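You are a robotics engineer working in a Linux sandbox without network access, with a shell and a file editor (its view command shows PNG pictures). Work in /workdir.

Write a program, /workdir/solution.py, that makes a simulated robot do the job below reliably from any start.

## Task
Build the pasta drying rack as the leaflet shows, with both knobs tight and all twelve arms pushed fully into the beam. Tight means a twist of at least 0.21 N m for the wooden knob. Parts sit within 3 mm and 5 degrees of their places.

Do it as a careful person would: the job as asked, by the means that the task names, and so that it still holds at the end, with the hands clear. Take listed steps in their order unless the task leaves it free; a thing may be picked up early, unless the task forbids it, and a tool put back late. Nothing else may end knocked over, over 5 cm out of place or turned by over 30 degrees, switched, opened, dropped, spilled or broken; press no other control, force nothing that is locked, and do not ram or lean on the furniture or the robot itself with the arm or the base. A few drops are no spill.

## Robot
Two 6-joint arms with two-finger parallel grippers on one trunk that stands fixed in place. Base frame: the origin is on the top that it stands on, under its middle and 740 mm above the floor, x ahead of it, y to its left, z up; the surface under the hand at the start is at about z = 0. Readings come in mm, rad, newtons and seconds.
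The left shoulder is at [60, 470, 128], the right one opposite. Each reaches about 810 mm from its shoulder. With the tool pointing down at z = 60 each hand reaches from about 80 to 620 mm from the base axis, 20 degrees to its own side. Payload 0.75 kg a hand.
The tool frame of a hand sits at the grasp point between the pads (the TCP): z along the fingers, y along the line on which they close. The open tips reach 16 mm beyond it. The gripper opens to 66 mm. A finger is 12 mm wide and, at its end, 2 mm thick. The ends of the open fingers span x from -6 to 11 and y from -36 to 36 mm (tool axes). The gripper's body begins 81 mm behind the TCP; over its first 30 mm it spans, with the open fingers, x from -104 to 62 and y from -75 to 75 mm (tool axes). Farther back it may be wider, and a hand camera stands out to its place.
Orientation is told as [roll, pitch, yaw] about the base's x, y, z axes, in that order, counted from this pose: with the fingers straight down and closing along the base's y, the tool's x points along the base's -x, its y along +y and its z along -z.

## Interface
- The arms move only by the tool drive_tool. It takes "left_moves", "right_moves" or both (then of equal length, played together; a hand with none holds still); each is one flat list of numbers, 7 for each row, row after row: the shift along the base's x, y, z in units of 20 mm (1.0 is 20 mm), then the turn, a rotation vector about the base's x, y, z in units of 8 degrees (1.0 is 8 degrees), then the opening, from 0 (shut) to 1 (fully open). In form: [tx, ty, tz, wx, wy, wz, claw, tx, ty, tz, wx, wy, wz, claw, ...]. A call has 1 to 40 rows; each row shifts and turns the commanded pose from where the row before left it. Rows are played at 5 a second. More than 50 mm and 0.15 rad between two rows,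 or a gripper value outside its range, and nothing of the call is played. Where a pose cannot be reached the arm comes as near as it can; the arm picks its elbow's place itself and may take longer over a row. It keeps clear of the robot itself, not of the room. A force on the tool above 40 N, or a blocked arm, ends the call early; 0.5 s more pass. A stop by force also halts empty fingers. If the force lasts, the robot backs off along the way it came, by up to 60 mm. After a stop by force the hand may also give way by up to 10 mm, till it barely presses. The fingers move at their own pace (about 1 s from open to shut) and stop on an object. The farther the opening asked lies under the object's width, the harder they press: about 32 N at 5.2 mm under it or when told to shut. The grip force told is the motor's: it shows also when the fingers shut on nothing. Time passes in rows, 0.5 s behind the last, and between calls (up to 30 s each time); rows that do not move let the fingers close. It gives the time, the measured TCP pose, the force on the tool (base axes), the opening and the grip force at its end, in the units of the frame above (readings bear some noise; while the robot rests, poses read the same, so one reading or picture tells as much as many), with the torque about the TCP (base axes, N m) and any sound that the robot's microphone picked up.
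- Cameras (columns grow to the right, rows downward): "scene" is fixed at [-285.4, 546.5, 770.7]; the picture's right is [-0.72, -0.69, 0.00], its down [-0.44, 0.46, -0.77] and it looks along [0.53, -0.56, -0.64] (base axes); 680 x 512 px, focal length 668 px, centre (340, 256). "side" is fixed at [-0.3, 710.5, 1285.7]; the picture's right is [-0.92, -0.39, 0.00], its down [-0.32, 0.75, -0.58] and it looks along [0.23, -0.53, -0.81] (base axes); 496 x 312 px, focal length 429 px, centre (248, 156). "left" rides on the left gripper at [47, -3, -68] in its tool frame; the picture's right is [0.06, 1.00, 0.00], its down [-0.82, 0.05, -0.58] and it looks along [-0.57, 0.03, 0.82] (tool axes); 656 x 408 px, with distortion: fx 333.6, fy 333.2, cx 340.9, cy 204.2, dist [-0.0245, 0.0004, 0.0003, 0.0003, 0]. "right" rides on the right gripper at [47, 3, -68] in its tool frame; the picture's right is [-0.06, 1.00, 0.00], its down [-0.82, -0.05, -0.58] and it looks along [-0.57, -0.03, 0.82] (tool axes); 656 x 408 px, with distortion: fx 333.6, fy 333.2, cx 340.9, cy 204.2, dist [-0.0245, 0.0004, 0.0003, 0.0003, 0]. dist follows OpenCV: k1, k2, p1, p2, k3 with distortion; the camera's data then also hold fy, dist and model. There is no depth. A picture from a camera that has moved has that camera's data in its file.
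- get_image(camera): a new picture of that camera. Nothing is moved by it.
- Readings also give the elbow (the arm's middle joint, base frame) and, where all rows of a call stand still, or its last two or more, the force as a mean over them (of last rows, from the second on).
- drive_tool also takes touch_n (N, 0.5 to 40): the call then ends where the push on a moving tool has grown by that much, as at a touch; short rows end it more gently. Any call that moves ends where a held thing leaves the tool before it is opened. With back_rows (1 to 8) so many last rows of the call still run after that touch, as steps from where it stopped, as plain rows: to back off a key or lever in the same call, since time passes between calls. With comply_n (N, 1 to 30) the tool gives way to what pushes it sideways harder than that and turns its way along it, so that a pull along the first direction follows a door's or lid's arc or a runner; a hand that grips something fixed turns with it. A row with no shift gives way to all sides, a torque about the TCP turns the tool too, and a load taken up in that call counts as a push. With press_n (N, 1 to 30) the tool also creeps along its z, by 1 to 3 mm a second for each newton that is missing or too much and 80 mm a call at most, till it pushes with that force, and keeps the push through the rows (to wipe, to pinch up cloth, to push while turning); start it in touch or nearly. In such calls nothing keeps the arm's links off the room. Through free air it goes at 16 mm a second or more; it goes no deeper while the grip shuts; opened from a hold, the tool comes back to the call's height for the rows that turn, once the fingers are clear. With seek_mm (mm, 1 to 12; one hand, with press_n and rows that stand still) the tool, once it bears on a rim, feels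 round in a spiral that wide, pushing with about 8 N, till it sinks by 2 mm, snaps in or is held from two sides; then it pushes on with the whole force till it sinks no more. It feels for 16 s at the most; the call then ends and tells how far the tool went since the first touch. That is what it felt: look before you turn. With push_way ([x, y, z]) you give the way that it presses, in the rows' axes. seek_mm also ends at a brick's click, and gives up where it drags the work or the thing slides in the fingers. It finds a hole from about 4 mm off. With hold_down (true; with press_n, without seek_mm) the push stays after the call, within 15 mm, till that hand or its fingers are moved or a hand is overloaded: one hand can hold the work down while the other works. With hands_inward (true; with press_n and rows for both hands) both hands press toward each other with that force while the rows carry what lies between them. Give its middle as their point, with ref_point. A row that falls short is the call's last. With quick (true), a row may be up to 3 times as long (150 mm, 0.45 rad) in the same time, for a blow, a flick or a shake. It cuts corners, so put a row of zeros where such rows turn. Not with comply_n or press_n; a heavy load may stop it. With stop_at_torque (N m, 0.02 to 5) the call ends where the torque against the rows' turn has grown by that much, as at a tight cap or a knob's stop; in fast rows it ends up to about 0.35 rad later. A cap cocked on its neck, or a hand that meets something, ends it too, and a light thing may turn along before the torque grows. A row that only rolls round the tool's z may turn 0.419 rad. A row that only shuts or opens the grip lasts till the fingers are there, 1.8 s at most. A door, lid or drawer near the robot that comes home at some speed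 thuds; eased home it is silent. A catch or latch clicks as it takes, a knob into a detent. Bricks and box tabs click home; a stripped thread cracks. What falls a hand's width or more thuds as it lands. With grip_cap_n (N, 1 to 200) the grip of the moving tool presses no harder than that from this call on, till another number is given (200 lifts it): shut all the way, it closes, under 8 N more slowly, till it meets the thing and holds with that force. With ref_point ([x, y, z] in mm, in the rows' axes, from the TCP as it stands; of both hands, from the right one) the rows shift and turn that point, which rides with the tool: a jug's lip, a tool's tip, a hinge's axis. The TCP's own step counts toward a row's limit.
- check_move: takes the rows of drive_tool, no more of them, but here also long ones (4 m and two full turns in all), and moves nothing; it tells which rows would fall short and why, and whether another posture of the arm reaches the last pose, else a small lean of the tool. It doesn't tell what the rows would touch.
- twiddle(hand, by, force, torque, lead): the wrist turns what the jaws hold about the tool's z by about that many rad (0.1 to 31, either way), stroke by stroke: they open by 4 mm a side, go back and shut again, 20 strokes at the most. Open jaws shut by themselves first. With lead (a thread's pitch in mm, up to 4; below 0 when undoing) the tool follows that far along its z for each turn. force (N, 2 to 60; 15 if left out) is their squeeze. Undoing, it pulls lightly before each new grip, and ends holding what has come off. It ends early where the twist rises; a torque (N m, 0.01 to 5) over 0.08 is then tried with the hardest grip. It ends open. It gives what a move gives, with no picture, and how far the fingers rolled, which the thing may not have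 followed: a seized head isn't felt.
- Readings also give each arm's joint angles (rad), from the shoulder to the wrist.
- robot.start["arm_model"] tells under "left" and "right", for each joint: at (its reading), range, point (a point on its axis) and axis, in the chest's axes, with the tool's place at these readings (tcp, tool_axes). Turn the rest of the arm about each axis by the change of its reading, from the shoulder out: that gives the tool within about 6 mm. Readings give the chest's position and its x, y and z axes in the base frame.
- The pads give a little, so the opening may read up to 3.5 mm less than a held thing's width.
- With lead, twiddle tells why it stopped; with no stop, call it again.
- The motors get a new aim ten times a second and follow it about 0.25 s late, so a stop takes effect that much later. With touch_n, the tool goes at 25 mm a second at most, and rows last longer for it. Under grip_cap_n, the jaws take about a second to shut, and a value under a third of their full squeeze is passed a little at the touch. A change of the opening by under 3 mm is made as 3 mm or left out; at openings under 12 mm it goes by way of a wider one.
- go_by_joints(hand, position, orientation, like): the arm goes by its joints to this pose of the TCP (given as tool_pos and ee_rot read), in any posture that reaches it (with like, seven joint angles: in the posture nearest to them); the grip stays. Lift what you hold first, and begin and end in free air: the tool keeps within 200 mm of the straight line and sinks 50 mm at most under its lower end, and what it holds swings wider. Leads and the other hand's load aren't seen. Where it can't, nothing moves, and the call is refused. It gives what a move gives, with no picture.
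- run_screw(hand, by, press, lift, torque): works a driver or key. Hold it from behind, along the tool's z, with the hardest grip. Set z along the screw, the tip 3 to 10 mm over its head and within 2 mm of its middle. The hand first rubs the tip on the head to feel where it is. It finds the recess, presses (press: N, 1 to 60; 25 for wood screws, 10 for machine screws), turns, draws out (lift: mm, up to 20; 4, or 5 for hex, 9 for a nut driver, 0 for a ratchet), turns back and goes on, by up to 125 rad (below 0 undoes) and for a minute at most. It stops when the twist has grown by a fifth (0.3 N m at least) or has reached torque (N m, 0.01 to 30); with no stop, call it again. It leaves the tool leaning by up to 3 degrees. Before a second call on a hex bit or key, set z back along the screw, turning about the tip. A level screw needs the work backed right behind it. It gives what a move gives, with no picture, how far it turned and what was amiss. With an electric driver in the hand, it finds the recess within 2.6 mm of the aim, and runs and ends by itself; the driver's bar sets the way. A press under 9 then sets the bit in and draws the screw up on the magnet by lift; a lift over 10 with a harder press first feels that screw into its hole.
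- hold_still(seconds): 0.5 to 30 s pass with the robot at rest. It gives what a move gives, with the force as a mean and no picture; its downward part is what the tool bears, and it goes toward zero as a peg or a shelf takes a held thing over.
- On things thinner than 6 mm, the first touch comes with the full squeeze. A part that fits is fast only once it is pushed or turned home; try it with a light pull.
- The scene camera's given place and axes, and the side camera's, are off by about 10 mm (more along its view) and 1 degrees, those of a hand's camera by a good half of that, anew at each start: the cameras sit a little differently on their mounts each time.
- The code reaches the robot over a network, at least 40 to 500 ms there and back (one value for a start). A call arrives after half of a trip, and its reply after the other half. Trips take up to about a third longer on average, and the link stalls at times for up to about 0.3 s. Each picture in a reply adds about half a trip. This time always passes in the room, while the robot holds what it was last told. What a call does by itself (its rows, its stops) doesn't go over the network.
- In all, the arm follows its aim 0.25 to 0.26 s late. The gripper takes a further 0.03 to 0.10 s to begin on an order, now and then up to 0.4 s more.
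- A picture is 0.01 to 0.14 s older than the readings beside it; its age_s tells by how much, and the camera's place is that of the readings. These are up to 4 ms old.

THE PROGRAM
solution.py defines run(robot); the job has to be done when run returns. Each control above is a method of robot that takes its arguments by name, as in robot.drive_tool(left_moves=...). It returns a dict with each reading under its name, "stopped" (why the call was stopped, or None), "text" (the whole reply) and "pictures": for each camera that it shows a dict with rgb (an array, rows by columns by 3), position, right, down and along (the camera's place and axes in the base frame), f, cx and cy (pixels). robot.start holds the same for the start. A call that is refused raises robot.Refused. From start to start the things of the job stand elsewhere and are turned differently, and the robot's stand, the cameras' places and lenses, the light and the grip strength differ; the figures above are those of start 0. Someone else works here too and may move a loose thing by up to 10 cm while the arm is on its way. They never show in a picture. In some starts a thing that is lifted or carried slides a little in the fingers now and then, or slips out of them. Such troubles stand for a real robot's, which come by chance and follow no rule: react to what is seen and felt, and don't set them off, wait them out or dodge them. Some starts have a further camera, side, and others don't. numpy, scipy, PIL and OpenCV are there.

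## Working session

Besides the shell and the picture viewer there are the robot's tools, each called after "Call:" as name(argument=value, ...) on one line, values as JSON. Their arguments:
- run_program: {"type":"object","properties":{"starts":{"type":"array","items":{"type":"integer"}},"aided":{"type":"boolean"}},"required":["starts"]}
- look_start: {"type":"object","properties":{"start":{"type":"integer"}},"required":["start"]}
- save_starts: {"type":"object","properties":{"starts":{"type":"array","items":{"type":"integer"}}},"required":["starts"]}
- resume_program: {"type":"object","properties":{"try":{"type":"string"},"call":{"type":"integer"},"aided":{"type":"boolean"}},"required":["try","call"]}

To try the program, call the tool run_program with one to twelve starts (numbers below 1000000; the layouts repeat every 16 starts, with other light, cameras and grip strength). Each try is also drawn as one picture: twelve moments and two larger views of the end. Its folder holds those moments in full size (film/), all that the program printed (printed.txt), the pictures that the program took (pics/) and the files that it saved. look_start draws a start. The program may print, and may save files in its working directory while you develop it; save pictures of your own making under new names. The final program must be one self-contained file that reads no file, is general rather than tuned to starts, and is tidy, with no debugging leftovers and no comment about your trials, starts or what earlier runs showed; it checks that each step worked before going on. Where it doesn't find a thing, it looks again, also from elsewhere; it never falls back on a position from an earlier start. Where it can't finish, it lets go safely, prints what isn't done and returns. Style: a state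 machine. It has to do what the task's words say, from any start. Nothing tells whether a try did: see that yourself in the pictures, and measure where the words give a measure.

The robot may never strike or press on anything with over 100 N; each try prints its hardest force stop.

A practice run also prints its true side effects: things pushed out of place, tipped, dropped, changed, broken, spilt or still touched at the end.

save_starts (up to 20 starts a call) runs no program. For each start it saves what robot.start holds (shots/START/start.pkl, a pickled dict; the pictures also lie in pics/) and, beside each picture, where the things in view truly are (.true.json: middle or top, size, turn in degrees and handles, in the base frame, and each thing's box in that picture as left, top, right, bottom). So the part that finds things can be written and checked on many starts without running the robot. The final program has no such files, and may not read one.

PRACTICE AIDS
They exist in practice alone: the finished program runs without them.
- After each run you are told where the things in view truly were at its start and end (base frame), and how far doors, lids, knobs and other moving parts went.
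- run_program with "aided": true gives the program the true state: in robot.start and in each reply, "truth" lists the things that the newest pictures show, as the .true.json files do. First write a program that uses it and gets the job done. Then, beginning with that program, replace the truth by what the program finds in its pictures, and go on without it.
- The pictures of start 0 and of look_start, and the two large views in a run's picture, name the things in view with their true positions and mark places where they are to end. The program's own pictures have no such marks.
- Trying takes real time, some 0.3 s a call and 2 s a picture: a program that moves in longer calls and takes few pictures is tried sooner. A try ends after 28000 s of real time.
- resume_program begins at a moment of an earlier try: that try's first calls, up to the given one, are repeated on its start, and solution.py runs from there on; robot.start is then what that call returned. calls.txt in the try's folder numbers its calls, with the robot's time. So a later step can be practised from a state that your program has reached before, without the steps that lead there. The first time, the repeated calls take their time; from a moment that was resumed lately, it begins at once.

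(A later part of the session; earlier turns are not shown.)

```bash
cd /workdir; cat src/f_hand.py src/g_room.py src/i_motion.py
```

```text
from e_belief import *  # dev


# ---------------------------------------------------------------- the hands

OPEN = 66.0                                                   # the widest gap between the fingers
LEVERS = np.array([520, 520, 430, 200, 220, 120])              # mm that the hand sweeps per radian of each joint
STIFFNESS = np.array([43, 265, 227, 10, 37, 10.4]) * 1000     # N mm per radian
SLACK = spread(0.7, 0.2)                                       # what the model of an arm leaves unexplained


class Trouble(Exception):
    """A step did not go as it should."""


def travel(a, b):
    return norm((a - b) * LEVERS, axis=-1)


def sag(q):
    """How far each joint's aim has to lead it to bear the arm's weight."""
    L = links(q)
    axes, origins = np.einsum('...jab,jb->...ja', L[..., :3, :3], AXES), L[..., :3, 3]
    gripper = origins[..., 5:, :] + 90 * L[..., 5:, :3, 0]
    moments = np.cross(axes, gripper - origins)[..., 2]
    moments[..., 1] += 0.8 * np.cross(axes[..., 1, :], origins[..., 2, :])[..., 2]
    return moments * [0, 0.5, 0.5, 1.2, 0.6, 0] * DEG / 300


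def play(q):
    """How far friction lets each joint trail its aim. The shoulder's grows with its load."""
    return np.array([0.17, 0.33, 0.38, 0.15, 0.18, 0.22]) * DEG + np.abs(sag(q)) * [0, 0.5, 0, 0, 0, 0]


ARM_BALLS = {1: [(0, 0, z, 50) for z in range(135, 301, 55)],
             2: [(0, 0, 0, 62)] + [(x, 0, 0, 55) for x in range(60, 301, 60)],
             4: [(45, 0, 0, 46)]}
BODY_BALLS = [(0, -35, -98, 33), (0, 0, -110, 40), (0, 35, -98, 33), (53, 0, -76, 16), (32, 0, -88, 14),
              (-50, 0, -122, 24), (-82, 0, -110, 35)]
FINGER_BALLS = [(1, 1.5, 13, 3), (6, 1.5, 13, 3), (0, 3.5, 6, 4.5), (7, 3.5, 6, 4.5), (-2, 5.5, -3, 6), (7, 5.5, -3, 6),
                (-4, 9, -15, 8.5), (7, 9, -15, 8.5), (-7, 13, -30, 12), (6, 13, -30, 12), (0, 18, -55, 23), (0, 22, -85, 25)]


class Hand:
    """One arm with its gripper and camera: its readings, its estimated pose and the rows that move it."""

    def __init__(self, name, belief, start):
        self.name, self.belief = name, belief
        self.side = 1 if name == 'left' else -1
        self.stand = belief.add(Node(shift(60, 470 * self.side, 128)), spread((5, 5, 3), 0.4))
        self.linkage = belief.add(Linkage(self.stand), np.diag(np.square(np.array([1.2, 0.6, 0.6, 2.5, 1.8, 2.2]) * DEG)))
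        self.tool = belief.add(Node(np.eye(4), self.linkage), SLACK)
        self.read(start)
        mount = inv(self.tool.world) @ View(start['pictures'][name]).given
        self.camera = belief.add(Node(mount, self.tool), spread((3.5, 3.5, 6), 0.45))
        self.opening, self.load = OPEN, None
        self.aim, self.course, self.way, self.push = self.q + sag(self.q), self.q, np.zeros(6), np.zeros(6)

    @property
    def q(self):
        return self.linkage.q

    def read(self, reply):
        def reading(key):
            return np.array(reply[f'{self.name}_{key}'], float)

        q = reading('joint angles')[[0, 1, 3, 4, 5, 6]] * [-self.side, 1, 1, -self.side, 1, -self.side]
        told = pose(Rotation.from_euler('xyz', reading('ee_rot')).as_matrix() @ ry(np.pi),
                    reading('tool_pos') - (60, 470 * self.side, 128))
        weights = np.array([1, 1, 1, 200, 200, 200]) / 300
        J = weights[:, None] * jacobian(q)
        q = q + np.linalg.solve(J.T @ J + np.eye(6), J.T @ (weights * between(fk(q), told)))
        moved = travel(q, self.q)
        if moved > 1.2:
            keep = 0.85 * np.exp(-moved / 500)
            self.tool.T = step(keep * between(np.eye(4), self.tool.T))
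            self.belief.fade(self.tool, keep, SLACK)
        else:
            self.belief.fade(self.tool, 0.98, SLACK)
        self.linkage.read(q)
        self.gap, self.force, self.torque = float(reading('finger_gap')), reading('ft_force'), reading('torque')

    def posture(self, T):
        """The joint readings at which the tool truly is at T (one pose or a stack)."""
        return ik(inv(self.stand.T) @ T @ inv(self.tool.T)) - self.linkage.offsets

    def pose_at(self, q):
        return self.stand.T @ fk(q + self.linkage.offsets) @ self.tool.T

    def line(self, A, B):
        """Postures along the straight way between two tool poses."""
        xi = between(A, B)
        count = int(max(norm(xi[:3]) / 10, norm(xi[3:]) / 0.05)) + 2
        return self.posture(np.array([A @ step(t * xi) for t in np.linspace(0, 1, count)]))

    def balls(self, q, gap, extra=()):
        """Centres, for each of a stack of postures, and radii of balls that fill arm, gripper and fingers."""
        L = self.stand.T @ links(q + self.linkage.offsets)
        fingers = [(x, s * (gap / 2 + y), z, r) for x, y, z, r in FINGER_BALLS for s in (-1, 1)]
        groups = [(L[:, j], np.array(balls, float)) for j, balls in ARM_BALLS.items()]
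        groups.append((L[:, 5] @ FLANGE @ self.tool.T, np.array(BODY_BALLS + fingers + list(extra))))
        centres = [balls[:, :3] @ np.swapaxes(T[:, :3, :3], 1, 2) + T[:, None, :3, 3] for T, balls in groups]
        return np.concatenate(centres, 1), np.concatenate([balls[:, 3] for _, balls in groups])

    def forget_aim(self):
        """The robot has set its aim to where the arm stands."""
        self.aim, self.course, self.push = self.q.copy(), self.q.copy(), np.zeros(6)
        self.way = np.clip(-sag(self.q) / play(self.q), -1, 1)

    def aims(self, path, force=None, point=(0, 0, 0)):
        """The aims that lead the arm through these postures, ahead of its sag and friction.

        In free air they start from where the arm truly is. With a force, to be exerted at a point of the tool by
        the end, they carry on the course of the aims before, from which a touch may have kept the arm."""
        corners = [self.q if force is None and not self.push.any() else self.course] + list(path)
        fine = np.concatenate([np.linspace(a, b, int(travel(a, b) / 5) + 2 + 6 // len(path))[1:]
                               for a, b in zip(corners, corners[1:])])
        bias = self.aim - corners[0] - sag(corners[0]) - self.way * play(corners[0]) - self.push
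        push = np.zeros(6)
        if force is not None:
            pull = self.pose_at(fine[-1])[:3, :3].T @ force
            push = jacobian(fine[-1] + self.linkage.offsets).T @ np.concatenate([pull, np.cross(point, pull)]) / STIFFNESS
        aims, last = [self.aim], corners[0]
        for q, trail, lead in zip(fine, play(fine), sag(fine) + np.linspace(self.push, push, len(fine) + 1)[1:]):
            self.way = np.clip(self.way + (q - last) * LEVERS / 0.8, -1, 1)
            bias = bias * np.exp(-travel(q, last) / 300)
            aims.append(q + lead + self.way * trail + bias)
            last = q
        self.aim, self.course, self.push = aims[-1], fine[-1], push
        return np.array(aims)

    def easing(self):
        """The aims that take all push off the arm where it stands."""
        aims = np.linspace(self.aim, self.q + sag(self.q), 8)
        self.aim, self.course, self.way, self.push = aims[-1], self.q.copy(), np.zeros(6), np.zeros(6)
        return aims

    def rows(self, aims, speed, least=0):
        """Rows for drive_tool that go through these aims, `least` of them or more."""
        T = fk(aims)
        turns = np.arccos(np.clip((np.einsum('nij,nij->n', T[1:, :3, :3], T[:-1, :3, :3]) - 1) / 2, -1, 1))
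        effort = np.max([norm(np.diff(T[:, :3, 3], axis=0), axis=1) / 46, turns / 0.138,
                         np.abs(np.diff(aims, axis=0)).max(1) / 0.22], 0)
        done = np.concatenate([[0], np.cumsum(effort + 1e-9)])
        count = max(int(done[-1] / speed) + 1, least - 2)
        single = count == 1 and done[-1] < 0.3 and not least
        paces = np.array([1] if single else [0.5] + [1] * (count - 1) + [0.5, 0.15])
        marks = np.concatenate([[0], np.cumsum(paces)]) * done[-1] / paces.sum()
        T = fk(np.array([np.interp(marks, done, aim) for aim in aims.T]).T)
        return [self.row(B[:3, 3] - A[:3, 3], rvec(B[:3, :3] @ A[:3, :3].T)) for A, B in zip(T, T[1:])]

    def row(self, move=(0, 0, 0), turn=(0, 0, 0)):
        return [float(v) for v in (*np.divide(move, 20), *np.divide(turn, 8 * DEG), self.opening / OPEN)]
from f_hand import *  # dev
from scipy.sparse.csgraph import dijkstra


# ---------------------------------------------------------------- the room, and ways through it

COUNTS = {'base': 1, 'beam': 1, 'post': 2, 'foot': 2, 'arm': 12, 'knob': 2}
MARGIN = 20.0   # mm to keep from everything on a free move


class Part(Node):
    """A thing on the table. Once it is fitted, `seat` tells where."""

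    def __init__(self, kind, T, parent):
        super().__init__(T, parent)
        self.kind, self.seat = kind, None

    @property
    def shape(self):
        return SHAPES[self.kind]

    def balls(self, T):
        balls = self.shape.balls()
        return np.column_stack([apply(T, balls[:, :3]), balls[:, 3]])


class Solids:
    """Rounded boxes and balls to keep clear of."""

    def __init__(self):
        self.items, self.balls = [], np.zeros((0, 4))

    def arm(self, hand, postures=()):
        centres, radii = hand.balls(np.array([hand.q, *postures]), hand.gap)
        self.balls = np.column_stack([centres.reshape(-1, 3), np.tile(radii, len(centres))])
        return self

    def box(self, low, high, T=np.eye(4), radius=0.0):
        self.items.append((inv(T @ shift(*np.add(low, high) / 2)), np.subtract(high, low) / 2, radius))

    def rod(self, a, b, radius):
        axis = unit(np.subtract(b, a))
        across = unit(np.cross(axis, [0.6, 0.5, 0.62]))
        self.box((0, 0, 0), (norm(np.subtract(b, a)), 0, 0), pose(np.array([axis, across, np.cross(axis, across)]).T, a), radius)

    def part(self, shape, T):
        for low, high in shape.boxes:
            self.box(low, high, T)
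        for a, b, radius in shape.rods:
            inset = min(radius, norm(b - a) / 2 - 1) * unit(b - a)
            self.rod(*apply(T, [a + inset, b - inset]), 1.1 * radius)

    def distance(self, centres, radii):
        """The least distance of the balls from the solids, for each set of centres."""
        least = np.full(centres.shape[:-1], 500.0)
        for back, half, radius in self.items:
            out = np.abs(centres @ back[:3, :3].T + back[:3, 3]) - half
            least = np.minimum(least, np.sqrt((np.maximum(out, 0) ** 2).sum(-1)) + np.minimum(out.max(-1), 0) - radius)
        if len(self.balls):
            others, sizes = self.balls[:, :3], self.balls[:, 3]
            squares = (centres ** 2).sum(-1)[..., None] + (others ** 2).sum(-1) - 2 * centres @ others.T
            least = np.minimum(least, (np.sqrt(np.maximum(squares, 0)) - sizes).min(-1))
        return (least - radii).min(-1)


class Room:
    """Everything that has been found, and what that leaves free for the arms."""

    def __init__(self, start):
        self.belief = Belief()
        self.hands = [Hand(name, self.belief, start) for name in ('left', 'right')]
        self.cameras = {hand.name: hand.camera for hand in self.hands}
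        self.cameras['scene'] = self.belief.add(Node(View(start['pictures']['scene']).given), spread((8, 8, 16), 0.9))
        self.parts, self.lost, self.leaflet, self.trays = [], [], None, []
        self.back_wall, self.right_wall, self.left_bound = 800.0, -760.0, 345.0

    def other(self, hand):
        return self.hands[hand is self.hands[0]]

    def all(self, kind):
        return [part for part in self.parts if part.kind == kind]

    def missing(self, kind):
        return COUNTS[kind] - len(self.all(kind))

    def forget(self, part):
        """The part is no longer where it was."""
        self.parts.remove(part)
        self.lost.append((part.kind, part.place))

    @property
    def base(self):
        return self.all('base')[0]

    def fixtures(self):
        """Walls, the robot's own stands, the leaflet, the trays and the neighbouring work place."""
        solids = Solids()
        solids.box((self.back_wall, -2000, -100), (2000, 2000, 2000))
        solids.box((-2000, -2000, -100), (2000, self.right_wall, 2000))
        for x, y, z in ((200, self.left_bound, 40), (200, 500, 150), (470, 440, 270)):
            solids.box((x, y, -100), (2000, 2000, z))
        solids.rod((0, 0, 0), (0, 0, 50), 52)
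        solids.rod((0, 0, 50), (-180, 0, 585), 32)
        for hand in self.hands:
            x, y, _ = hand.stand.place
            solids.rod((x, y, 0), (x, y, 70), 75)
            solids.box((x - 200, y - 85, -20), (x + 85, y + 85, 0), radius=22)
        if self.leaflet is not None:
            solids.box((0, -212, 0), (6, 212, 302), self.leaflet.world @ pose(ry(30 * DEG)))
            solids.box((0, -212, 0), (190, 212, 4), self.leaflet.world)
        for T in self.trays:
            for x in (-45, 45):
                solids.box((x - 5, -125, -19), (x + 5, 125, -2), T)
        return solids

    def obstacles(self, skip=(), table=True, fixtures=True):
        solids = self.fixtures() if fixtures else Solids()
        if table:
            solids.box((-2000, -2000, -500), (2000, 2000, 0))
        for part in self.parts:
            if part not in skip:
                solids.part(part.shape, part.world)
        return solids

    def route(self, hand, goal):
        """Postures that lead freely to the goal: the shortest way over a random road map, checked as needed."""
        solids = self.obstacles([hand.load]).arm(self.other(hand))
        extra = () if hand.load is None else hand.load.balls(hand.load.T)
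        gap, ends = max(hand.gap, hand.opening), np.array([hand.q, goal])
        at_ends = solids.distance(*hand.balls(ends, gap, extra))

        def free(q):
            needed = np.minimum((at_ends - 2 + 0.12 * travel(q[:, None], ends)).min(1), MARGIN)
            return solids.distance(*hand.balls(q, gap, extra)) >= needed

        def passable(a, b):
            q = np.linspace(a, b, int(travel(a, b) / 14) + 2)
            return free(q[::5]).all() and free(q).all()

        if passable(*ends):
            return [goal]
        rng = np.random.default_rng(0)
        for count, scatter in ((120, 0.25), (300, 0.6)):
            raised = hand.posture(np.array([shift(z=z) @ T for T in hand.pose_at(ends) for z in (40, 90, 160, 240)]))
            drawn = ends[0] + rng.uniform(-0.1, 1.1, (count, 1)) * (ends[1] - ends[0]) + rng.normal(0, scatter, (count, 6))
            drawn[:, 1] -= rng.uniform(0, 0.6, count)
            stops = np.clip(np.concatenate([raised, drawn]), LOW, HIGH)
            stops = np.concatenate([ends, stops[free(stops)]])
            lengths, checked = travel(stops[:, None], stops) + 30, set()
            for _ in range(150):
                total, before = dijkstra(lengths, indices=1, return_predecessors=True)
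                if not np.isfinite(total[0]):
                    break
                way = [0]
                while way[-1] != 1:
                    way.append(before[way[-1]])
                for a, b in zip(way, way[1:]):
                    if (a, b) not in checked and not passable(stops[a], stops[b]):
                        lengths[a, b] = lengths[b, a] = np.inf
                        break
                    checked.add((a, b))
                else:
                    return list(stops[way[1:]])
        raise Trouble(f'no free way for the {hand.name} arm')
from h_sight import *  # dev


# ---------------------------------------------------------------- moving and looking

BEST_RAY = unit([0, -0.2, 1])   # where in its picture a hand camera sees past the fingers best


def frame(z, y):
    """The orientation with this z axis and a y axis near the given one."""
    z = unit(z)
    x = unit(np.cross(y, z))
    return np.array([x, np.cross(z, x), z]).T


class Body:
    """The robot's controls, kept in step with what is known of the room."""

    def __init__(self, robot):
        self.robot, self.room = robot, Room(robot.start)
        self.belief = self.room.belief

    def call(self, control, **arguments):
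        try:
            reply = getattr(self.robot, control)(**arguments)
        except self.robot.Refused as refusal:
            raise Trouble(f'{control} was refused: {refusal}')
        for hand in self.room.hands:
            hand.read(reply)
        return reply

    def drive(self, rows):
        """Plays the rows of one hand, or equally many of both."""
        for first in range(0, max(map(len, rows.values())), 40):
            reply = self.call('drive_tool', **{f'{hand.name}_moves': sum(rows[hand][first:first + 40], []) for hand in rows})
            if reply['stopped']:
                for hand in rows:
                    hand.forget_aim()
                raise Trouble(reply['stopped'])

    def steer(self, aims, speed):
        """Leads one hand, or both in step, through their aims."""
        least = max(len(hand.rows(aims[hand], speed, 3)) for hand in aims) if len(aims) > 1 else 0
        self.drive({hand: hand.rows(aims[hand], speed, least) for hand in aims})

    def move(self, hand, path, speed=1.0, force=None, point=(0, 0, 0)):
        self.steer({hand: hand.aims(path, force, point)}, speed)

    def ease(self, *hands):
        self.steer({hand: hand.easing() for hand in hands}, 0.25)

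    def go(self, hand, goal):
        """Takes the arm to a posture, round all obstacles."""
        self.move(hand, self.room.route(hand, goal))

    def glide(self, hand, T, speed=0.4):
        """Takes the tool straight to a pose."""
        path = hand.line(hand.tool.world, T)
        if np.abs(np.diff(np.vstack([hand.q, path]), axis=0)).max() > 1:
            raise Trouble(f'the {hand.name} wrist cannot follow')
        self.move(hand, path[1:], speed)

    def press(self, hand, T, force=(0, 0, 0), point=(0, 0, 0), speed=0.12):
        """Steers the tool to a pose while it may be in touch with something, to bear on that with the force."""
        self.move(hand, hand.line(hand.pose_at(hand.course), T)[1:], speed, force, point)

    def settle(self, hand, T, tolerance=1.0, point=(0, 0, 0), tries=5):
        """Corrects the tool's pose till a point that rides with it is within the tolerance. Gives what is left."""
        for left in range(tries, -1, -1):
            miss = between(hand.tool.world @ shift(*point), T @ shift(*point))
            error = max(norm(miss[:3]), 60 * norm(miss[3:]))
            note('settle', hand, miss, T)  # dev
            if error < tolerance or not left:
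                return error
            self.move(hand, [hand.posture(T)], 0.3)

    def roll(self, hand, angle, pace=0.4):
        """Turns the wrist alone."""
        count = int(abs(angle) / pace) + 1
        turn = fk(hand.aim)[:3, 2] * angle / count
        hand.aim, hand.course = (q + angle * np.eye(6)[5] for q in (hand.aim, hand.course))
        self.drive({hand: [hand.row(turn=turn)] * count})

    def grip(self, hand, opening):
        hand.opening = opening
        self.drive({hand: [hand.row()]})

    def photograph(self, name):
        return Sight(self.room, name, self.robot.get_image(camera=name)['pictures'][name])

    def vantage(self, hand, point, distance, way=-EZ, unlike=None, beside=()):
        """A free posture from which the hand's camera sees the point, looking about along `way`.

        The wrist is turned `unlike` it is in that posture, and the other arm has room for the postures `beside`."""
        rng = np.random.default_rng(1)
        ways = np.array([unit(way + rng.normal(0, scatter, 3)) for scatter in np.linspace(0, 0.6, 900)])
        ranges = distance * (1 + 0.7 * rng.uniform(size=len(ways)) ** 3)
        mount = inv(hand.camera.T @ pose(frame(BEST_RAY, EY)))
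        q = hand.posture(np.array([pose(frame(d, rng.normal(size=3)), point - r * d) for d, r in zip(ways, ranges)]) @ mount)
        able = leeway(q) > 0.05
        q, ways, ranges = q[able], ways[able], ranges[able]
        cost = travel(q, hand.q) / 2500 + 1.5 * norm(ways - unit(way), axis=1) ** 2 + ranges / distance
        if unlike is not None:
            cost += np.maximum(0, 1.2 - np.abs(q - unlike)[:, 5])
        solids = self.room.obstacles([hand.load]).arm(self.room.other(hand), beside)
        cost += 1.5 * (solids.distance(point - np.linspace(40, ranges, 30).T[..., None] * ways[:, None], 8.0) < 0)
        good = solids.distance(*hand.balls(q, OPEN)) > MARGIN + 10
        return q[good][np.argmin(cost[good])] if good.any() else None
```

```bash
cd /workdir; cat src/h_sight.py
```

```text
from g_room import *  # dev


# ---------------------------------------------------------------- finding and following parts in pictures

SIZES = {'base': (270, 70, 30), 'beam': (270, 40, 26), 'post': (215, 30, 30), 'foot': (160, 30, 30),
         'arm': (150, 10, 24), 'knob': (25, 25, 22)}
DARK_KINDS = ('foot', 'beam')
RESTS = {'base': [shift(z=15)],
         'beam': [shift(z=13), pose(rx(np.pi / 2), (0, 0, 20))],
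         'post': [shift(8, 0, 15), pose(rz(np.pi), (-8, 0, 15))],
         'foot': [pose(rx(k * np.pi / 2), (0, 0, 15)) for k in range(4)],
         'arm': [shift(z=19), shift(z=5)],
         'knob': [shift(z=11)]}
FINGER_MASK = np.array([(8.7, 0, 15.9), (8.7, 1.8, 15.9), (18, 22.5, -30.4), (18, 70, -30.4), (-23.5, 70, -44.4),
                        (-23.5, 6.1, -44.4), (-1.5, 0, 15.9)])
FIT_NOISE = spread(0.15, 0.08)
CELL = 2.5   # mm, of the maps that show the table from above


def flat(T, mm, degrees):
    """The covariance, in its own axes, of a thing at T that may have slid and turned on the table."""
    return turned(spread((mm, mm, 0.01), (0.001, 0.001, degrees)), T[:3, :3])


class Sight(View):
    """A picture together with what is known of the room."""

    def __init__(self, room, name, picture):
        super().__init__(picture)
        self.room, self.belief, self.camera = room, room.belief, room.cameras[name]
        self.name = name  # dev
        self.tones = None
        mask = np.zeros((self.h, self.w), np.uint8)
        back = inv(self.camera.world)
        balls = [(np.linspace((0, 0, 20), (-180, 0, 585), 30), np.r_[50, 45, 40, np.full(27, 30)])]
        for hand in room.hands:
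            if hand.camera is self.camera:
                for side in (-1, 1):
                    corners = apply(inv(self.camera.T), (FINGER_MASK + (0, hand.gap / 2, 0)) * (1, side, 1))
                    cv2.fillPoly(mask, [np.round(self.project(corners)).astype(np.int32)], 1)
            else:
                (centres,), radii = hand.balls(hand.q[None], hand.gap)
                balls.append((centres, radii))
        for centres, radii in balls:
            for centre, radius in zip(apply(back, centres), radii):
                if centre[2] > radius:
                    across = unit(np.cross(centre, EX))
                    rim = [centre + 1.05 * radius * rmat(a * unit(centre)) @ across for a in np.arange(10) * np.pi / 5]
                    cv2.fillConvexPoly(mask, np.round(self.project(np.array(rim))).astype(np.int32), 1)
        self.hidden = cv2.dilate(mask, np.ones((7, 7))) > 0

    # -- following what is known

    def screens(self, shape, T, part=None):
        """The other parts that may hide some of a shape at T."""
        camera = self.camera.world
        points = apply(T, outline_points(shape, inv(T)[:3, 3], self.f, 10.0)[0])
        backs = [(other.shape, inv(other.world) @ camera) for other in self.room.parts if other is not part]
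        return [(other, back) for other, back in backs if blocked(other, back[:3, 3], apply(back, points), -6).any()]

    def share(self, shape, T, part=None):
        """How many points of the shape's outline show, and what share of all that is."""
        eye = inv(T)[:3, 3]
        whole = np.count_nonzero(~blocked(shape, eye, outline_points(shape, eye, self.f)[0]))
        count = Outline(self, shape, T).count and Outline(self, shape, T, self.screens(shape, T, part)).count
        return count, count / max(whole, 1)

    def follow(self, part, doubt=None):
        """Takes in where a known part shows. True if it is there, False if not, None if the picture can't tell.

        `doubt` is a node and a covariance: how that node may have moved since it was last seen."""
        T, J = self.belief.relative(self.camera, part)
        count, share = self.share(part.shape, T, part)
        if count < 12 or (count < 40 and share < 0.5):
            return None
        covariance, screens = J @ self.belief.P @ J.T + 4 * FIT_NOISE, self.screens(part.shape, T, part)
        noise = self.noise(part.kind, T)
        fit = match(self, part.shape, T, covariance, screens)
        steady = fit.support > 0.6 and self.belief.surprise(self.camera, part, fit, noise) < 30
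        if doubt is not None:
            node, moved = doubt
            wider = match(self, part.shape, T, covariance + J[:, node.index] @ moved @ J[:, node.index].T, screens)
            if wider.support > 0.7 and (not steady or (wider.score > fit.score + 0.03
                                                       and self.belief.surprise(self.camera, part, wider, noise) > 25)):
                self.belief.loosen(node, moved)
                fit, steady = wider, True
        note('follow', self, part, fit, T, steady, fit is not None and doubt is not None and fit is wider)  # dev
        if steady:
            self.belief.measure(self.camera, part, fit, noise)
        return steady or (False if share > 0.3 and fit.support <= 0.6 else None)

    def noise(self, kind, T):
        """The errors that all edges of a fitted shape share."""
        ray = T[:3, :3].T @ T[:3, 3]
        blur = 0.3 * norm(ray) / self.f
        covariance, scale = FIT_NOISE + spread(blur, 0), (0.2 + blur) / SIZES.get(kind, [40])[0]
        if kind == 'leaflet':
            covariance = spread(3, 2)
        covariance[:3, :3] += np.outer(ray, ray) * scale ** 2
        return covariance

    def follow_all(self, parts):
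        """Follows the parts, those that show best first."""
        back = inv(self.camera.world)
        ranked = sorted(parts, key=lambda part: -Outline(self, part.shape, back @ part.world).count)
        return {part: self.follow(part) for part in ranked}

    def follow_fingers(self, hand):
        """Takes in where the fingers show to their own camera."""
        hidden, self.hidden = self.hidden, np.zeros_like(self.hidden)
        T, covariance = self.belief.predict(hand.camera, hand.tool)
        fit = match(self, finger_shape(hand.gap), T, covariance + FIT_NOISE)
        self.hidden, self.maps = hidden, {}
        note('fingers', self, hand, fit, T)  # dev
        if fit.support > 0.7:
            self.belief.measure(hand.camera, hand.tool, fit, spread(0.3, 0.2))

    # -- finding what is not known

    def from_above(self, image, x, y, z):
        """The image's values at points of the room, and whether each of them shows."""
        points = apply(inv(self.camera.world), np.stack(np.broadcast_arrays(x, y, z), -1))
        pixels = self.project(points).astype(np.float32)
        shown = self.shows(pixels.reshape(-1, 2), 1).reshape(pixels.shape[:-1]) & (points[..., 2] > 30)
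        return cv2.remap(image, pixels, None, cv2.INTER_LINEAR), shown

    def tone(self):
        """Each pixel's lightness, warmth and yellowness, compared with the table's."""
        if self.tones is None:
            colours = cv2.GaussianBlur(self.smooth, (0, 0), 0.8) + 1
            samples, shown = self.from_above(colours, *np.mgrid[0:620:6, -600:330:6], 0)
            samples = samples[shown] if shown.sum() > 50 else colours[~self.hidden]
            redness = samples[:, 0] / samples[:, 1]
            relative = colours / np.median(samples[redness > 0.88 * np.percentile(redness, 70)], 0)
            light = relative.mean(2)
            self.tones = np.log(light), relative @ [1, 0, -1] / (light + 0.15), relative @ [-0.62, 1, -0.38] / (light + 0.15)
        return self.tones

    def likeness(self, kind):
        """How much each pixel looks like the wood of this kind of part, from 0 to 1."""
        light, warmth, yellow = self.tone()
        if kind in DARK_KINDS:
            image = np.clip(-yellow / 0.045, -0.3, 1.2)
        else:
            image = (np.clip(yellow / 0.025, -0.5, 1.2) + np.clip(light / 0.45, -0.2, 1)) / 2
        return np.where((warmth > -0.3) & (np.abs(yellow) < 0.2), image, 0).astype(np.float32)

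    def silhouette(self, shape, T):
        mask = np.zeros((self.h, self.w), np.uint8)
        points = apply(T, outline_points(shape, inv(T)[:3, 3], self.f)[0])
        points = points[points[:, 2] > 30]
        if len(points) > 2:
            cv2.fillConvexPoly(mask, cv2.convexHull(np.round(self.project(points)).astype(np.int32)), 1)
        return mask

    def unexplained(self, kind):
        """The likeness of all that is not a known thing."""
        image, back = self.likeness(kind), inv(self.camera.world)
        for part in self.room.parts + [self.room.leaflet] * (self.room.leaflet is not None):
            image[cv2.dilate(self.silhouette(part.shape, back @ part.world), np.ones((3, 3))) > 0] = 0
        return image

    def filled(self, kind, T, image):
        """The share of a part at T that has the colour it should."""
        pixels = self.project(apply(T, SHAPES[kind].balls()[:, :3]))
        u, v = np.round(pixels[self.shows(pixels)]).astype(int).T
        return float((cv2.blur(image, (3, 3))[v, u] > 0.25).mean()) if len(u) else 0.0

    def spill(self, kind, T, image):
        """The share of what lies round a part at T that has the part's colour too."""
        inside = self.silhouette(SHAPES[kind], T)
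        ring = (cv2.dilate(inside, np.ones((11, 11))) > cv2.dilate(inside, np.ones((7, 7)))) & ~self.hidden
        return float((cv2.blur(image, (3, 3))[ring] > 0.55 * np.median(image[inside > 0])).mean())

    def find_walls(self):
        """The table ends where its redness does."""
        redness = np.log((self.smooth[..., 0] + 4) / (self.smooth[..., 1] + 4))
        behind = 620 if self.room.leaflet is None else self.room.leaflet.place[0] + 100
        for wall, (x, y) in (('back_wall', np.mgrid[behind:950:2, -600:400:6]),
                             ('right_wall', np.mgrid[-540:-880:-2, 100:640:4][::-1])):
            values, shown = self.from_above(redness, x, y, 0)
            values = cv2.blur(values, (1, 7))
            drop = (np.clip(values[:-8] - values[8:], -0.15, 0.15) * (shown[:-8] & shown[8:])).mean(1)
            if drop.max() > 0.008:
                setattr(self.room, wall, float((x if wall == 'back_wall' else y)[np.argmax(drop) + 4, 0]))

    def find_leaflet(self):
        """The white sheet that leans behind the kit."""
        light, warmth, _ = self.tone()
        white = ((light > 0.3) & (warmth < -0.28)).astype(np.float32)
        x, y = (v.reshape(-1, 1) for v in np.mgrid[350:750:8, -500:250:8])
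        across, up = (v.ravel() for v in np.meshgrid([-235, -195, -100, 0, 100, 195, 235], [-0.1, 0.04, 0.3, 0.6, 0.95, 1.1]))
        inside = (np.abs(across) < 210) & (up > 0) & (up < 1)
        values, shown = self.from_above(white, x + 148.5 * up, y + across, 257 * up + 0 * x)
        votes = ((values - 0.5) * shown) @ np.where(inside, 1.0, -1.0)
        best = np.argmax(votes)
        T = shift(x[best, 0], y[best, 0])
        fit = self.try_pose('leaflet', T, 12, 3)
        if fit.support > 0.55:
            self.room.leaflet = self.enter('leaflet', fit, T)

    def candidates(self, kind, image, most):
        """Poses on the table at which a patch of the part's size and tone shows."""
        room, (length, width, height) = self.room, SIZES[kind]
        x, y = np.mgrid[-40:room.back_wall + 20:CELL, room.right_wall - 30:room.left_bound + 60:CELL]
        values, shown = self.from_above(image, x, y, height - 6)
        values, middle = values * shown, np.array([x.mean(), y.mean()])
        size = int(np.hypot(*values.shape))
        inner = [int(v / CELL / 2) * 2 + 1 for v in (width, length)]
        outer = [v + 8 for v in inner]
        found = []
        for angle in np.arange(-np.pi / 2, np.pi / 2, np.pi if kind == 'knob' else 5 * DEG):
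            R = rz(angle)[:2, :2]
            warp = np.column_stack([R[::-1, ::-1], ((np.array(values.shape) - 1) / 2 - R @ [size / 2, size / 2])[::-1]])
            chart = cv2.warpAffine(values, warp, (size, size), flags=cv2.INTER_LINEAR | cv2.WARP_INVERSE_MAP)
            score = (cv2.blur(chart, inner) - cv2.blur(chart, outer)) / (1 - np.prod(inner) / np.prod(outer))
            body, aside = cv2.blur(chart, inner), inner[0] + 2
            score = np.minimum(score, 1.5 * (body - np.maximum(np.roll(body, aside, 1), np.roll(body, -aside, 1))))
            for i, j in zip(*np.nonzero((score > 0.25) & (score == cv2.dilate(score, np.ones((9, 9)))))):
                found.append((score[i, j], pose(rz(angle), (*(middle + R @ [i - size / 2, j - size / 2] * CELL), 0))))
        kept = []
        for _, T in sorted(found, key=lambda each: -each[0]):
            if len(kept) < most and all((np.abs(between(K, T)[:2]) > (0.6 * length, width + 8)).any() for K in kept):
                kept.append(T)
        return kept

    def try_pose(self, kind, T, mm, degrees):
        """Fits a part that shows near where it would if it rested at T."""
        camera, doubt = self.belief.predict(None, self.camera)
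        seen = inv(camera) @ T
        tilt = np.sqrt(np.trace(doubt[3:, 3:]) / 3)
        ray = seen[:3, :3].T @ seen[:3, 3]
        covariance = flat(T, mm, degrees) + spread(0.2, tilt / DEG)
        covariance[:3, :3] += np.outer(ray, ray) * tilt ** 2
        return match(self, SHAPES[kind], seen, covariance, self.screens(SHAPES[kind], seen))

    def enter(self, kind, fit, rest):
        """Makes a newly found part known. It lies as high and as level as the pose `rest`."""
        part = self.belief.add(Part(kind, rest, None), flat(rest, 60, 0.1 if kind == 'knob' else 20) + spread(0.15, 0.05))
        self.belief.measure(self.camera, part, fit, self.noise(kind, fit.T))
        return part

    def discover(self, kinds, tumbled=False):
        """Looks for the parts of these kinds that are not known yet."""
        for kind in filter(self.room.missing, kinds):
            image = self.unexplained(kind)
            for T in self.candidates(kind, image, self.room.missing(kind) + 3):
                rests = [T @ rest for rest in (RESTS[kind] if tumbled or kind == 'post' else RESTS[kind][:1])]
                fit, rest = max(((self.try_pose(kind, rest, 5, 2.5), rest) for rest in rests), key=lambda each: each[0].score)
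                note('candidate', self, kind, fit, rest, image)  # dev
                if self.convincing(kind, fit, image):
                    self.room.parts.append(self.enter(kind, fit, rest))
                    if not self.room.missing(kind):
                        break

    def convincing(self, kind, fit, image):
        """Whether a fit has the edges and the colour of a part, in full view and where nothing else is."""
        centres = apply(self.camera.world @ fit.T, SHAPES[kind].balls()[:, :3])
        return (fit.support > 0.8 and self.filled(kind, fit.T, image) > 0.8 and self.share(SHAPES[kind], fit.T)[1] > 0.85
                and self.spill(kind, fit.T, image) < (0.1 if kind == 'knob' else 0.25)
                and self.room.obstacles(table=False, fixtures=False).distance(centres, 0.0) > 0)
```

```bash
cd /workdir; cat src/j_plan.py
```

```text
from i_motion import *  # dev


# ---------------------------------------------------------------- choosing grasps and places

WIDTHS = {'foot': 30, 'post': 30, 'beam': 40, 'knob': 28, 'arm': 10}
SYMMETRIES = {'foot': [pose(rz(k * np.pi)) for k in range(2)],
              'post': [pose(rx(k * np.pi / 2)) for k in range(4)],
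              'beam': [pose(rz(k * np.pi) @ rx(j * np.pi)) for k in range(2) for j in range(2)],
              'knob': [pose(rz(k * np.pi / 4)) for k in range(8)],
              'arm': [pose(rz(k * np.pi) @ rx(j * np.pi / 12)) for k in range(2) for j in range(24)]}
WORK_PLACE = pose(rz(6 * DEG), (235, -85, 15))   # with its base here, both hands reach all of the rack
BEAM_Z = 228.0
STANDOFF = 70.0   # mm from which a hand looks at what it is about to take


class Seat:
    """A part's place in the rack: pose T in the axes of its holder, entered along `way` for `depth` mm."""

    def __init__(self, name, kind, holder, T, way, depth):
        self.name, self.kind, self.holder, self.T, self.way, self.depth = name, kind, holder, T, way, depth
        self.part, self.troubles = None, []


def seats():
    """The rack's seats in the order of the leaflet."""
    out = [Seat('foot', 'foot', 'base', pose(rz(np.pi / 2), (x, 0, 0)), -EZ, 15) for x in (SLOT_X, -SLOT_X)]
    out += [Seat('post', 'post', 'base', pose(ry(-np.pi / 2), (x, 0, 115)), -EZ, TENON) for x in (POST_X, -POST_X)]
    out += [Seat('beam', 'beam', 'base', shift(z=BEAM_Z), -EZ, STUD)]
    out += [Seat('knob', 'knob', 'beam', shift(x, 0, 24), -EZ, STUD - 26) for x in (POST_X, -POST_X)]
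    out += [Seat('arm', 'arm', 'beam', pose(rz(side * np.pi / 2), (x, side * 80, 0)), -side * EY, 15)
            for side in (1, -1) for x in ARM_XS]
    return out


class Plan:
    """Which hand takes which part, with its tool where in the part's axes, and where the part is to go."""

    def __init__(self, hand, part, grasp, goal, cost):
        self.hand, self.part, self.grasp, self.goal, self.cost = hand, part, grasp, goal, cost


# The arms are far less exact than the fits are tight. So a part is tilted till one corner or edge of it dips into
# the seat with room to spare, led sideways against the seat's wall, and only then set straight.
# For each kind: the middle of the face that enters, the corner that leads, the ways round that this can be done, and
# the steps: where that corner is (mm, z out of the seat), how the part is tilted (degrees), how it is pushed (N).
ENTRIES = {
    'foot': ((0, 0, 0), (15, 35, 0), (0, 180), [
        ((-4, 5, 17), (-5, 12, 0), (0, 0, 0)),
        ((-4, 5, 6), (-5, 12, 0), (0, 0, 0)),
        ((-4, -1.5, 6), (-5, 12, 0), (0, 0, 0)),
        ((-4, -1.5, -2.5), (0, 12, 0), (0, 0, 0)),
        ((2.5, -1, -2.5), (0, 12, 0), (0.2, 0, 0)),
        ((3, -1, -2.5), (-1, 0, 0), (0.2, 0, -0.5)),
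        ((1.5, 0, -3), (0, 0, 2), (0, 0, -1)),
        ((1, 0, -3), (0, 0, -2), (0, 0, -1)),
        ((0.5, 0, -5), (0, 0, 0), (0, 0, -3))]),
    'post': ((-100 - TENON, 0, 0), (10, 10, 0), (0, 90, 180, 270), [
        ((-4, -4, 9), (-12, 12, 0), (0, 0, 0)),
        ((-4, -4, -2.5), (-12, 12, 0), (0, 0, 0)),
        ((2.5, 2.5, -2.5), (-12, 12, 0), (0.15, 0.15, 0)),
        ((3, 3, -3), (0, 0, 0), (0.15, 0.15, -0.5)),
        ((1.5, 1.5, -4), (0, 0, 3), (0, 0, -1)),
        ((1, 1, -4), (0, 0, -3), (0, 0, -1)),
        ((0, 0, -6), (0, 0, 0), (0, 0, -2))]),
    'beam': ((0, 0, -13), (4, 0, 0), (90, 270), [
        ((2.5, 0, 9), (0, 20, 0), (0, 0, 0)),
        ((2.5, 0, -1.5), (0, 20, 0), (0, 0, -1)),
        ((0.5, 2, -1.5), (0, 20, 0), (0, 0, -1)),
        ((-1.5, -2, -2), (0, 20, 0), (-0.2, 0, -1)),
        ((-3, 0, -2), (0, 20, 0), (-0.3, 0, -1)),
        ((-3, 0, -3), (0, 0, 0), (-0.3, 0, -1)),
        ((0, 0, -6), (0, 0, 0), (0, 0, -2))]),
    'knob': ((0, 0, -11), (4, 0, 0), range(0, 360, 45), [
        ((2.5, 0, 9), (0, 15, 0), (0, 0, 0)),
        ((2.5, 0, -1), (0, 15, 0), (0, 0, -1)),
        ((0.5, 1.5, -1), (0, 15, 0), (0, 0, -1)),
        ((-1.5, -1.5, -1.5), (0, 15, 0), (-0.2, 0, -1)),
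        ((-2, 0, -1.5), (0, 15, 0), (-0.2, 0, -1)),
        ((-2, 0, -2), (0, 0, 0), (-0.2, 0, -1)),
        ((0, 0, -4), (0, 0, 0), (0, 0, -2))])}


class Entry:
    """One way round of leading a held part into its seat."""

    def __init__(self, room, plan, seat, turn):
        self.hand, self.part, self.goal, self.seat, self.depth = plan.hand, plan.part, plan.goal, seat, seat.depth
        self.holder, self.posts = room.all(seat.holder)[0], room.all('post')
        face, corner, _, self.steps = ENTRIES[seat.kind]
        axes = frame(-seat.way, np.cross(EX, seat.way)) @ rz(turn * DEG)
        self.home = pose(axes, apply(seat.T, face)) @ shift(*corner)
        self.corner = inv(plan.goal) @ self.home

    @property
    def mouth(self):
        """Where the leading corner enters the seat. The beam has to meet the studs, however the posts lean."""
        T = self.holder.world
        if self.part.kind == 'beam':
            near, far = sorted((apply(post.T, (100 + STUD, 0, 0)) for post in self.posts), key=lambda tip: tip[0])
            T = T @ pose(rz((far - near)[1] / (2 * POST_X)), (far + near) * [0.5, 0.5, 0])
        return T @ self.home @ shift(z=self.depth)

    @property
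    def point(self):
        """The leading corner in the tool's axes."""
        return (self.part.T @ self.corner)[:3, 3]

    @property
    def hover(self):
        return self.tool((0, 0, 30), self.steps[0][1])

    def tool(self, place, tilt=(0, 0, 0)):
        return self.mouth @ pose(rmat(np.multiply(tilt, DEG)), place) @ inv(self.part.T @ self.corner)

    def push(self, force):
        return self.mouth[:3, :3] @ force

    def offset(self):
        """Where the leading corner is, from the mouth of the seat."""
        return between(self.mouth, self.part.world @ self.corner)


def grasp_at(point, axis, closing, lean, pad):
    """The tool pose that has the spot `pad` mm along its fingers at the point, and leans along the axis."""
    down = np.cross(axis, closing)
    down = -down * np.sign(down[2])
    return pose(frame(np.cos(lean * DEG) * down + np.sin(lean * DEG) * axis, closing), point) @ shift(-3, 0, -pad)


def grasps(kind, T):
    """The ways to take a part that lies at T: tool poses in the part's axes, and what speaks against each."""
    axis, centre, out = T[:3, 0], T[:3, 3], []
    if kind == 'knob':
        for turn in np.arange(12) * np.pi / 6:
            axis, closing = rz(turn)[:, :2].T
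            out += [(grasp_at(centre + EZ, axis, closing, lean, 10) @ shift(3), abs(lean) / 30) for lean in (0, -25, 25, -45, 45)]
    elif kind == 'arm':
        for tip in (axis, -axis):
            closing = unit(np.cross(EZ, tip))
            out += [(grasp_at(centre + 20 * tip, tip, closing, lean, 9), abs(lean - 35) / 30) for lean in (20, 28, 35)]
    else:
        closing = min(T[:3, 1], T[:3, 2], key=lambda v: abs(v[2]))
        point, pad = {'foot': (centre + 9 * EZ, 12), 'post': (centre, 8), 'beam': (centre, 9)}[kind]
        out += [(grasp_at(point, axis, side * closing, lean, pad), (lean / 40) ** 2)
                for side in (1, -1) for lean in range(-50, 51, 10)]
    return inv(T) @ np.array([tool for tool, _ in out]), np.array([cost for _, cost in out])


class Planner:
    """Weighs what the hands can reach. An arm that is idle is taken to make way."""

    def __init__(self, room):
        self.room = room

    def rack_is_handy(self):
        trip = between(self.room.base.world, WORK_PLACE)
        return norm(trip[:2]) < 20 and abs(trip[5]) < 7 * DEG

    def holder(self, seat):
        """The pose that a seat's holder has, or will have when the seat's turn comes."""
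        part = self.room.all(seat.holder)[0]
        if seat.holder == 'beam' and part.seat is None:
            return WORK_PLACE @ shift(z=BEAM_Z)
        return WORK_PLACE if seat.kind == 'beam' and not self.rack_is_handy() else part.world

    def strain(self, hand, tools, aways, solids, gap):
        """The cost of working at each tool pose and of coming from the pose beside it; infinite where that can't be."""
        q, away = hand.posture(tools), hand.posture(aways)
        free = np.minimum(leeway(q), leeway(away))
        cost = np.where((free > 0) & (np.abs(q - away).max(1) < 0.9), 0.04 / (np.abs(free) + 0.05), np.inf)
        able = np.isfinite(cost)
        if able.any():
            centres, radii = hand.balls(q[able], gap)
            room = np.minimum(solids.distance(centres, radii), solids.distance(*hand.balls(away[able], gap)) - 4)
            room[(centres[..., 2] - radii).min(1) < 0] = -1
            cost[able] += np.where(room > 0, 6 / (np.abs(room) + 3), np.inf)
        return cost

    def taking(self, hand, part, T, choices):
        """The cost of each grasp of a part at T."""
        solids = self.room.obstacles([part], table=False)
        return self.strain(hand, T @ choices, T @ choices @ shift(z=-STANDOFF), solids, WIDTHS[part.kind] + 18)

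    def fitting(self, hand, part, seat, choices):
        """For each grasp, the cost of bringing the part to the seat, and which way round it then sits."""
        holder, turns = self.holder(seat), np.array(SYMMETRIES[part.kind])
        tools = ((holder @ seat.T @ turns)[None] @ choices[:, None]).reshape(-1, 4, 4)
        aways = shift(*(holder[:3, :3] @ seat.way * -(seat.depth + (8 if part.kind == 'knob' else 30)))) @ tools
        down = -tools[:, 2, 2]
        if part.kind == 'post':
            cost = np.where(down > -0.05, 3 * np.abs(down - 0.45) + 0.8 * (tools[:, 2, 0] < 0), np.inf)
        elif part.kind == 'knob':
            cost = np.where(down > 0.995, 0.0, np.inf)
        elif part.kind == 'arm':
            forward = tools[:, :3, 2] @ (holder[:3, :3] @ seat.way)
            cost = np.where((forward > 0) & (down > 0.45), 2 * tools[:, 2, 1] ** 2, np.inf)
        else:
            cost = np.where(down > 0.5, 0.0, np.inf)
        able = np.isfinite(cost)
        if able.any():
            solids = self.room.obstacles([part, self.room.all(seat.holder)[0]], table=False)
            cost[able] += self.strain(hand, tools[able], aways[able], solids, WIDTHS[part.kind] + 8)
        cost = cost.reshape(len(choices), -1)
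        return cost.min(1), seat.T @ turns[cost.argmin(1)]

    def direct(self, part, T, seat):
        """The best plan that takes a part from T to its seat with one hand, if there is any."""
        choices, own = grasps(part.kind, T)
        best = Plan(None, part, None, None, np.inf)
        for hand in self.room.hands:
            cost = own + self.taking(hand, part, T, choices)
            able = np.nonzero(np.isfinite(cost))[0]
            if len(able):
                more, goals = self.fitting(hand, part, seat, choices[able])
                k = np.argmin(cost[able] + more)
                if cost[able[k]] + more[k] < best.cost:
                    best = Plan(hand, part, choices[able[k]], goals[k], cost[able[k]] + more[k])
        return best

    def entries(self, plan, seat):
        """The ways round in which the hand can lead its load into the seat, the easiest first."""
        holder = self.room.all(seat.holder)[0]
        solids, ranked = self.room.obstacles([plan.part, holder], table=False), []
        for turn in ENTRIES[seat.kind][2]:
            entry = Entry(self.room, plan, seat, turn)
            tools = np.array([entry.tool(*entry.steps[0][:2]), entry.tool((0, 0, 3))])
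            ranked.append((self.strain(plan.hand, tools, np.array([entry.hover] * 2), solids, plan.hand.gap).sum(), turn, entry))
        return [entry for cost, _, entry in sorted(ranked) if np.isfinite(cost)]

    def dragging(self, goal):
        """The best plan that slides the rack, held low by a post, to a pose of its base."""
        base, plans = self.room.base, []
        for post in self.room.all('post'):
            choices = np.array([inv(post.T) @ shift(post.T[0, 3], 0, 48) @ pose(frame(rz(turn) @ ry(slope * DEG)[:, 0], -rz(turn)[:, 1]))
                                @ shift(-3, 0, -4) for turn in np.arange(4) * np.pi / 2 for slope in (15, 25, 35)])
            solids = self.room.obstacles([post], table=False)
            for hand in self.room.hands:
                tools = [T @ post.T @ choices for T in (base.world, goal)]
                cost = (self.strain(hand, tools[0], tools[0] @ shift(z=-STANDOFF), solids, 48)
                        + self.strain(hand, tools[1], tools[1] @ shift(z=-STANDOFF), self.room.fixtures(), OPEN)
                        + travel(*map(hand.posture, tools)) / 200)
                plans.append(Plan(hand, post, choices[cost.argmin()], goal, cost.min()))
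        return min(plans, key=lambda plan: plan.cost)

    def spots(self, part, keep_free):
        """Poses at which a part could be laid down, the roomiest and handiest first."""
        T, solids = part.world, self.room.obstacles([part], table=False)
        for shape, where in keep_free:
            solids.part(shape, where)
        grid = np.mgrid[60:500:20, -440:240:20, 0:360:360 if part.kind == 'knob' else 30].reshape(3, -1).T
        spots = np.array([pose(rz(turn * DEG) @ T[:3, :3], (x, y, T[2, 3])) for x, y, turn in grid])
        balls = part.shape.balls()
        centres = balls[:, :3] @ np.swapaxes(spots[:, :3, :3], 1, 2) + spots[:, None, :3, 3]
        room = np.minimum(solids.distance(centres, balls[:, 3]), centres[..., 0].min(1) - 10)
        cost = 30 / np.maximum(room, 1) + norm(grid[:, :2] - (220, -60), axis=1) / 300
        order = np.argsort(cost)
        return spots[order][room[order] > 14]

    def aside(self, part, seat, keep_free):
        """The best plan that lays a part down out of the way, from where it can be brought to the seat."""
        choices, own = grasps(part.kind, part.world)
        spots, plans = self.spots(part, keep_free), [Plan(None, part, None, None, np.inf)]
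        for hand in self.room.hands:
            cost = own + self.taking(hand, part, part.world, choices)
            able = np.argsort(cost)[:min(8, np.isfinite(cost).sum())]
            reached = spots[(leeway(hand.posture(spots[:, None] @ choices[able])) > 0.03).any(1)] if len(able) else []
            for rank in np.unique(np.geomspace(1, len(reached), 40).astype(int)) - 1 if len(reached) else ():
                both = cost[able] + self.taking(hand, part, reached[rank], choices[able])
                if np.isfinite(both.min()):
                    total = both.min() + self.direct(part, reached[rank], seat).cost + 0.05 * np.log(1 + rank)
                    plans.append(Plan(hand, part, choices[able[both.argmin()]], reached[rank], total))
        return min(plans, key=lambda plan: plan.cost)
```

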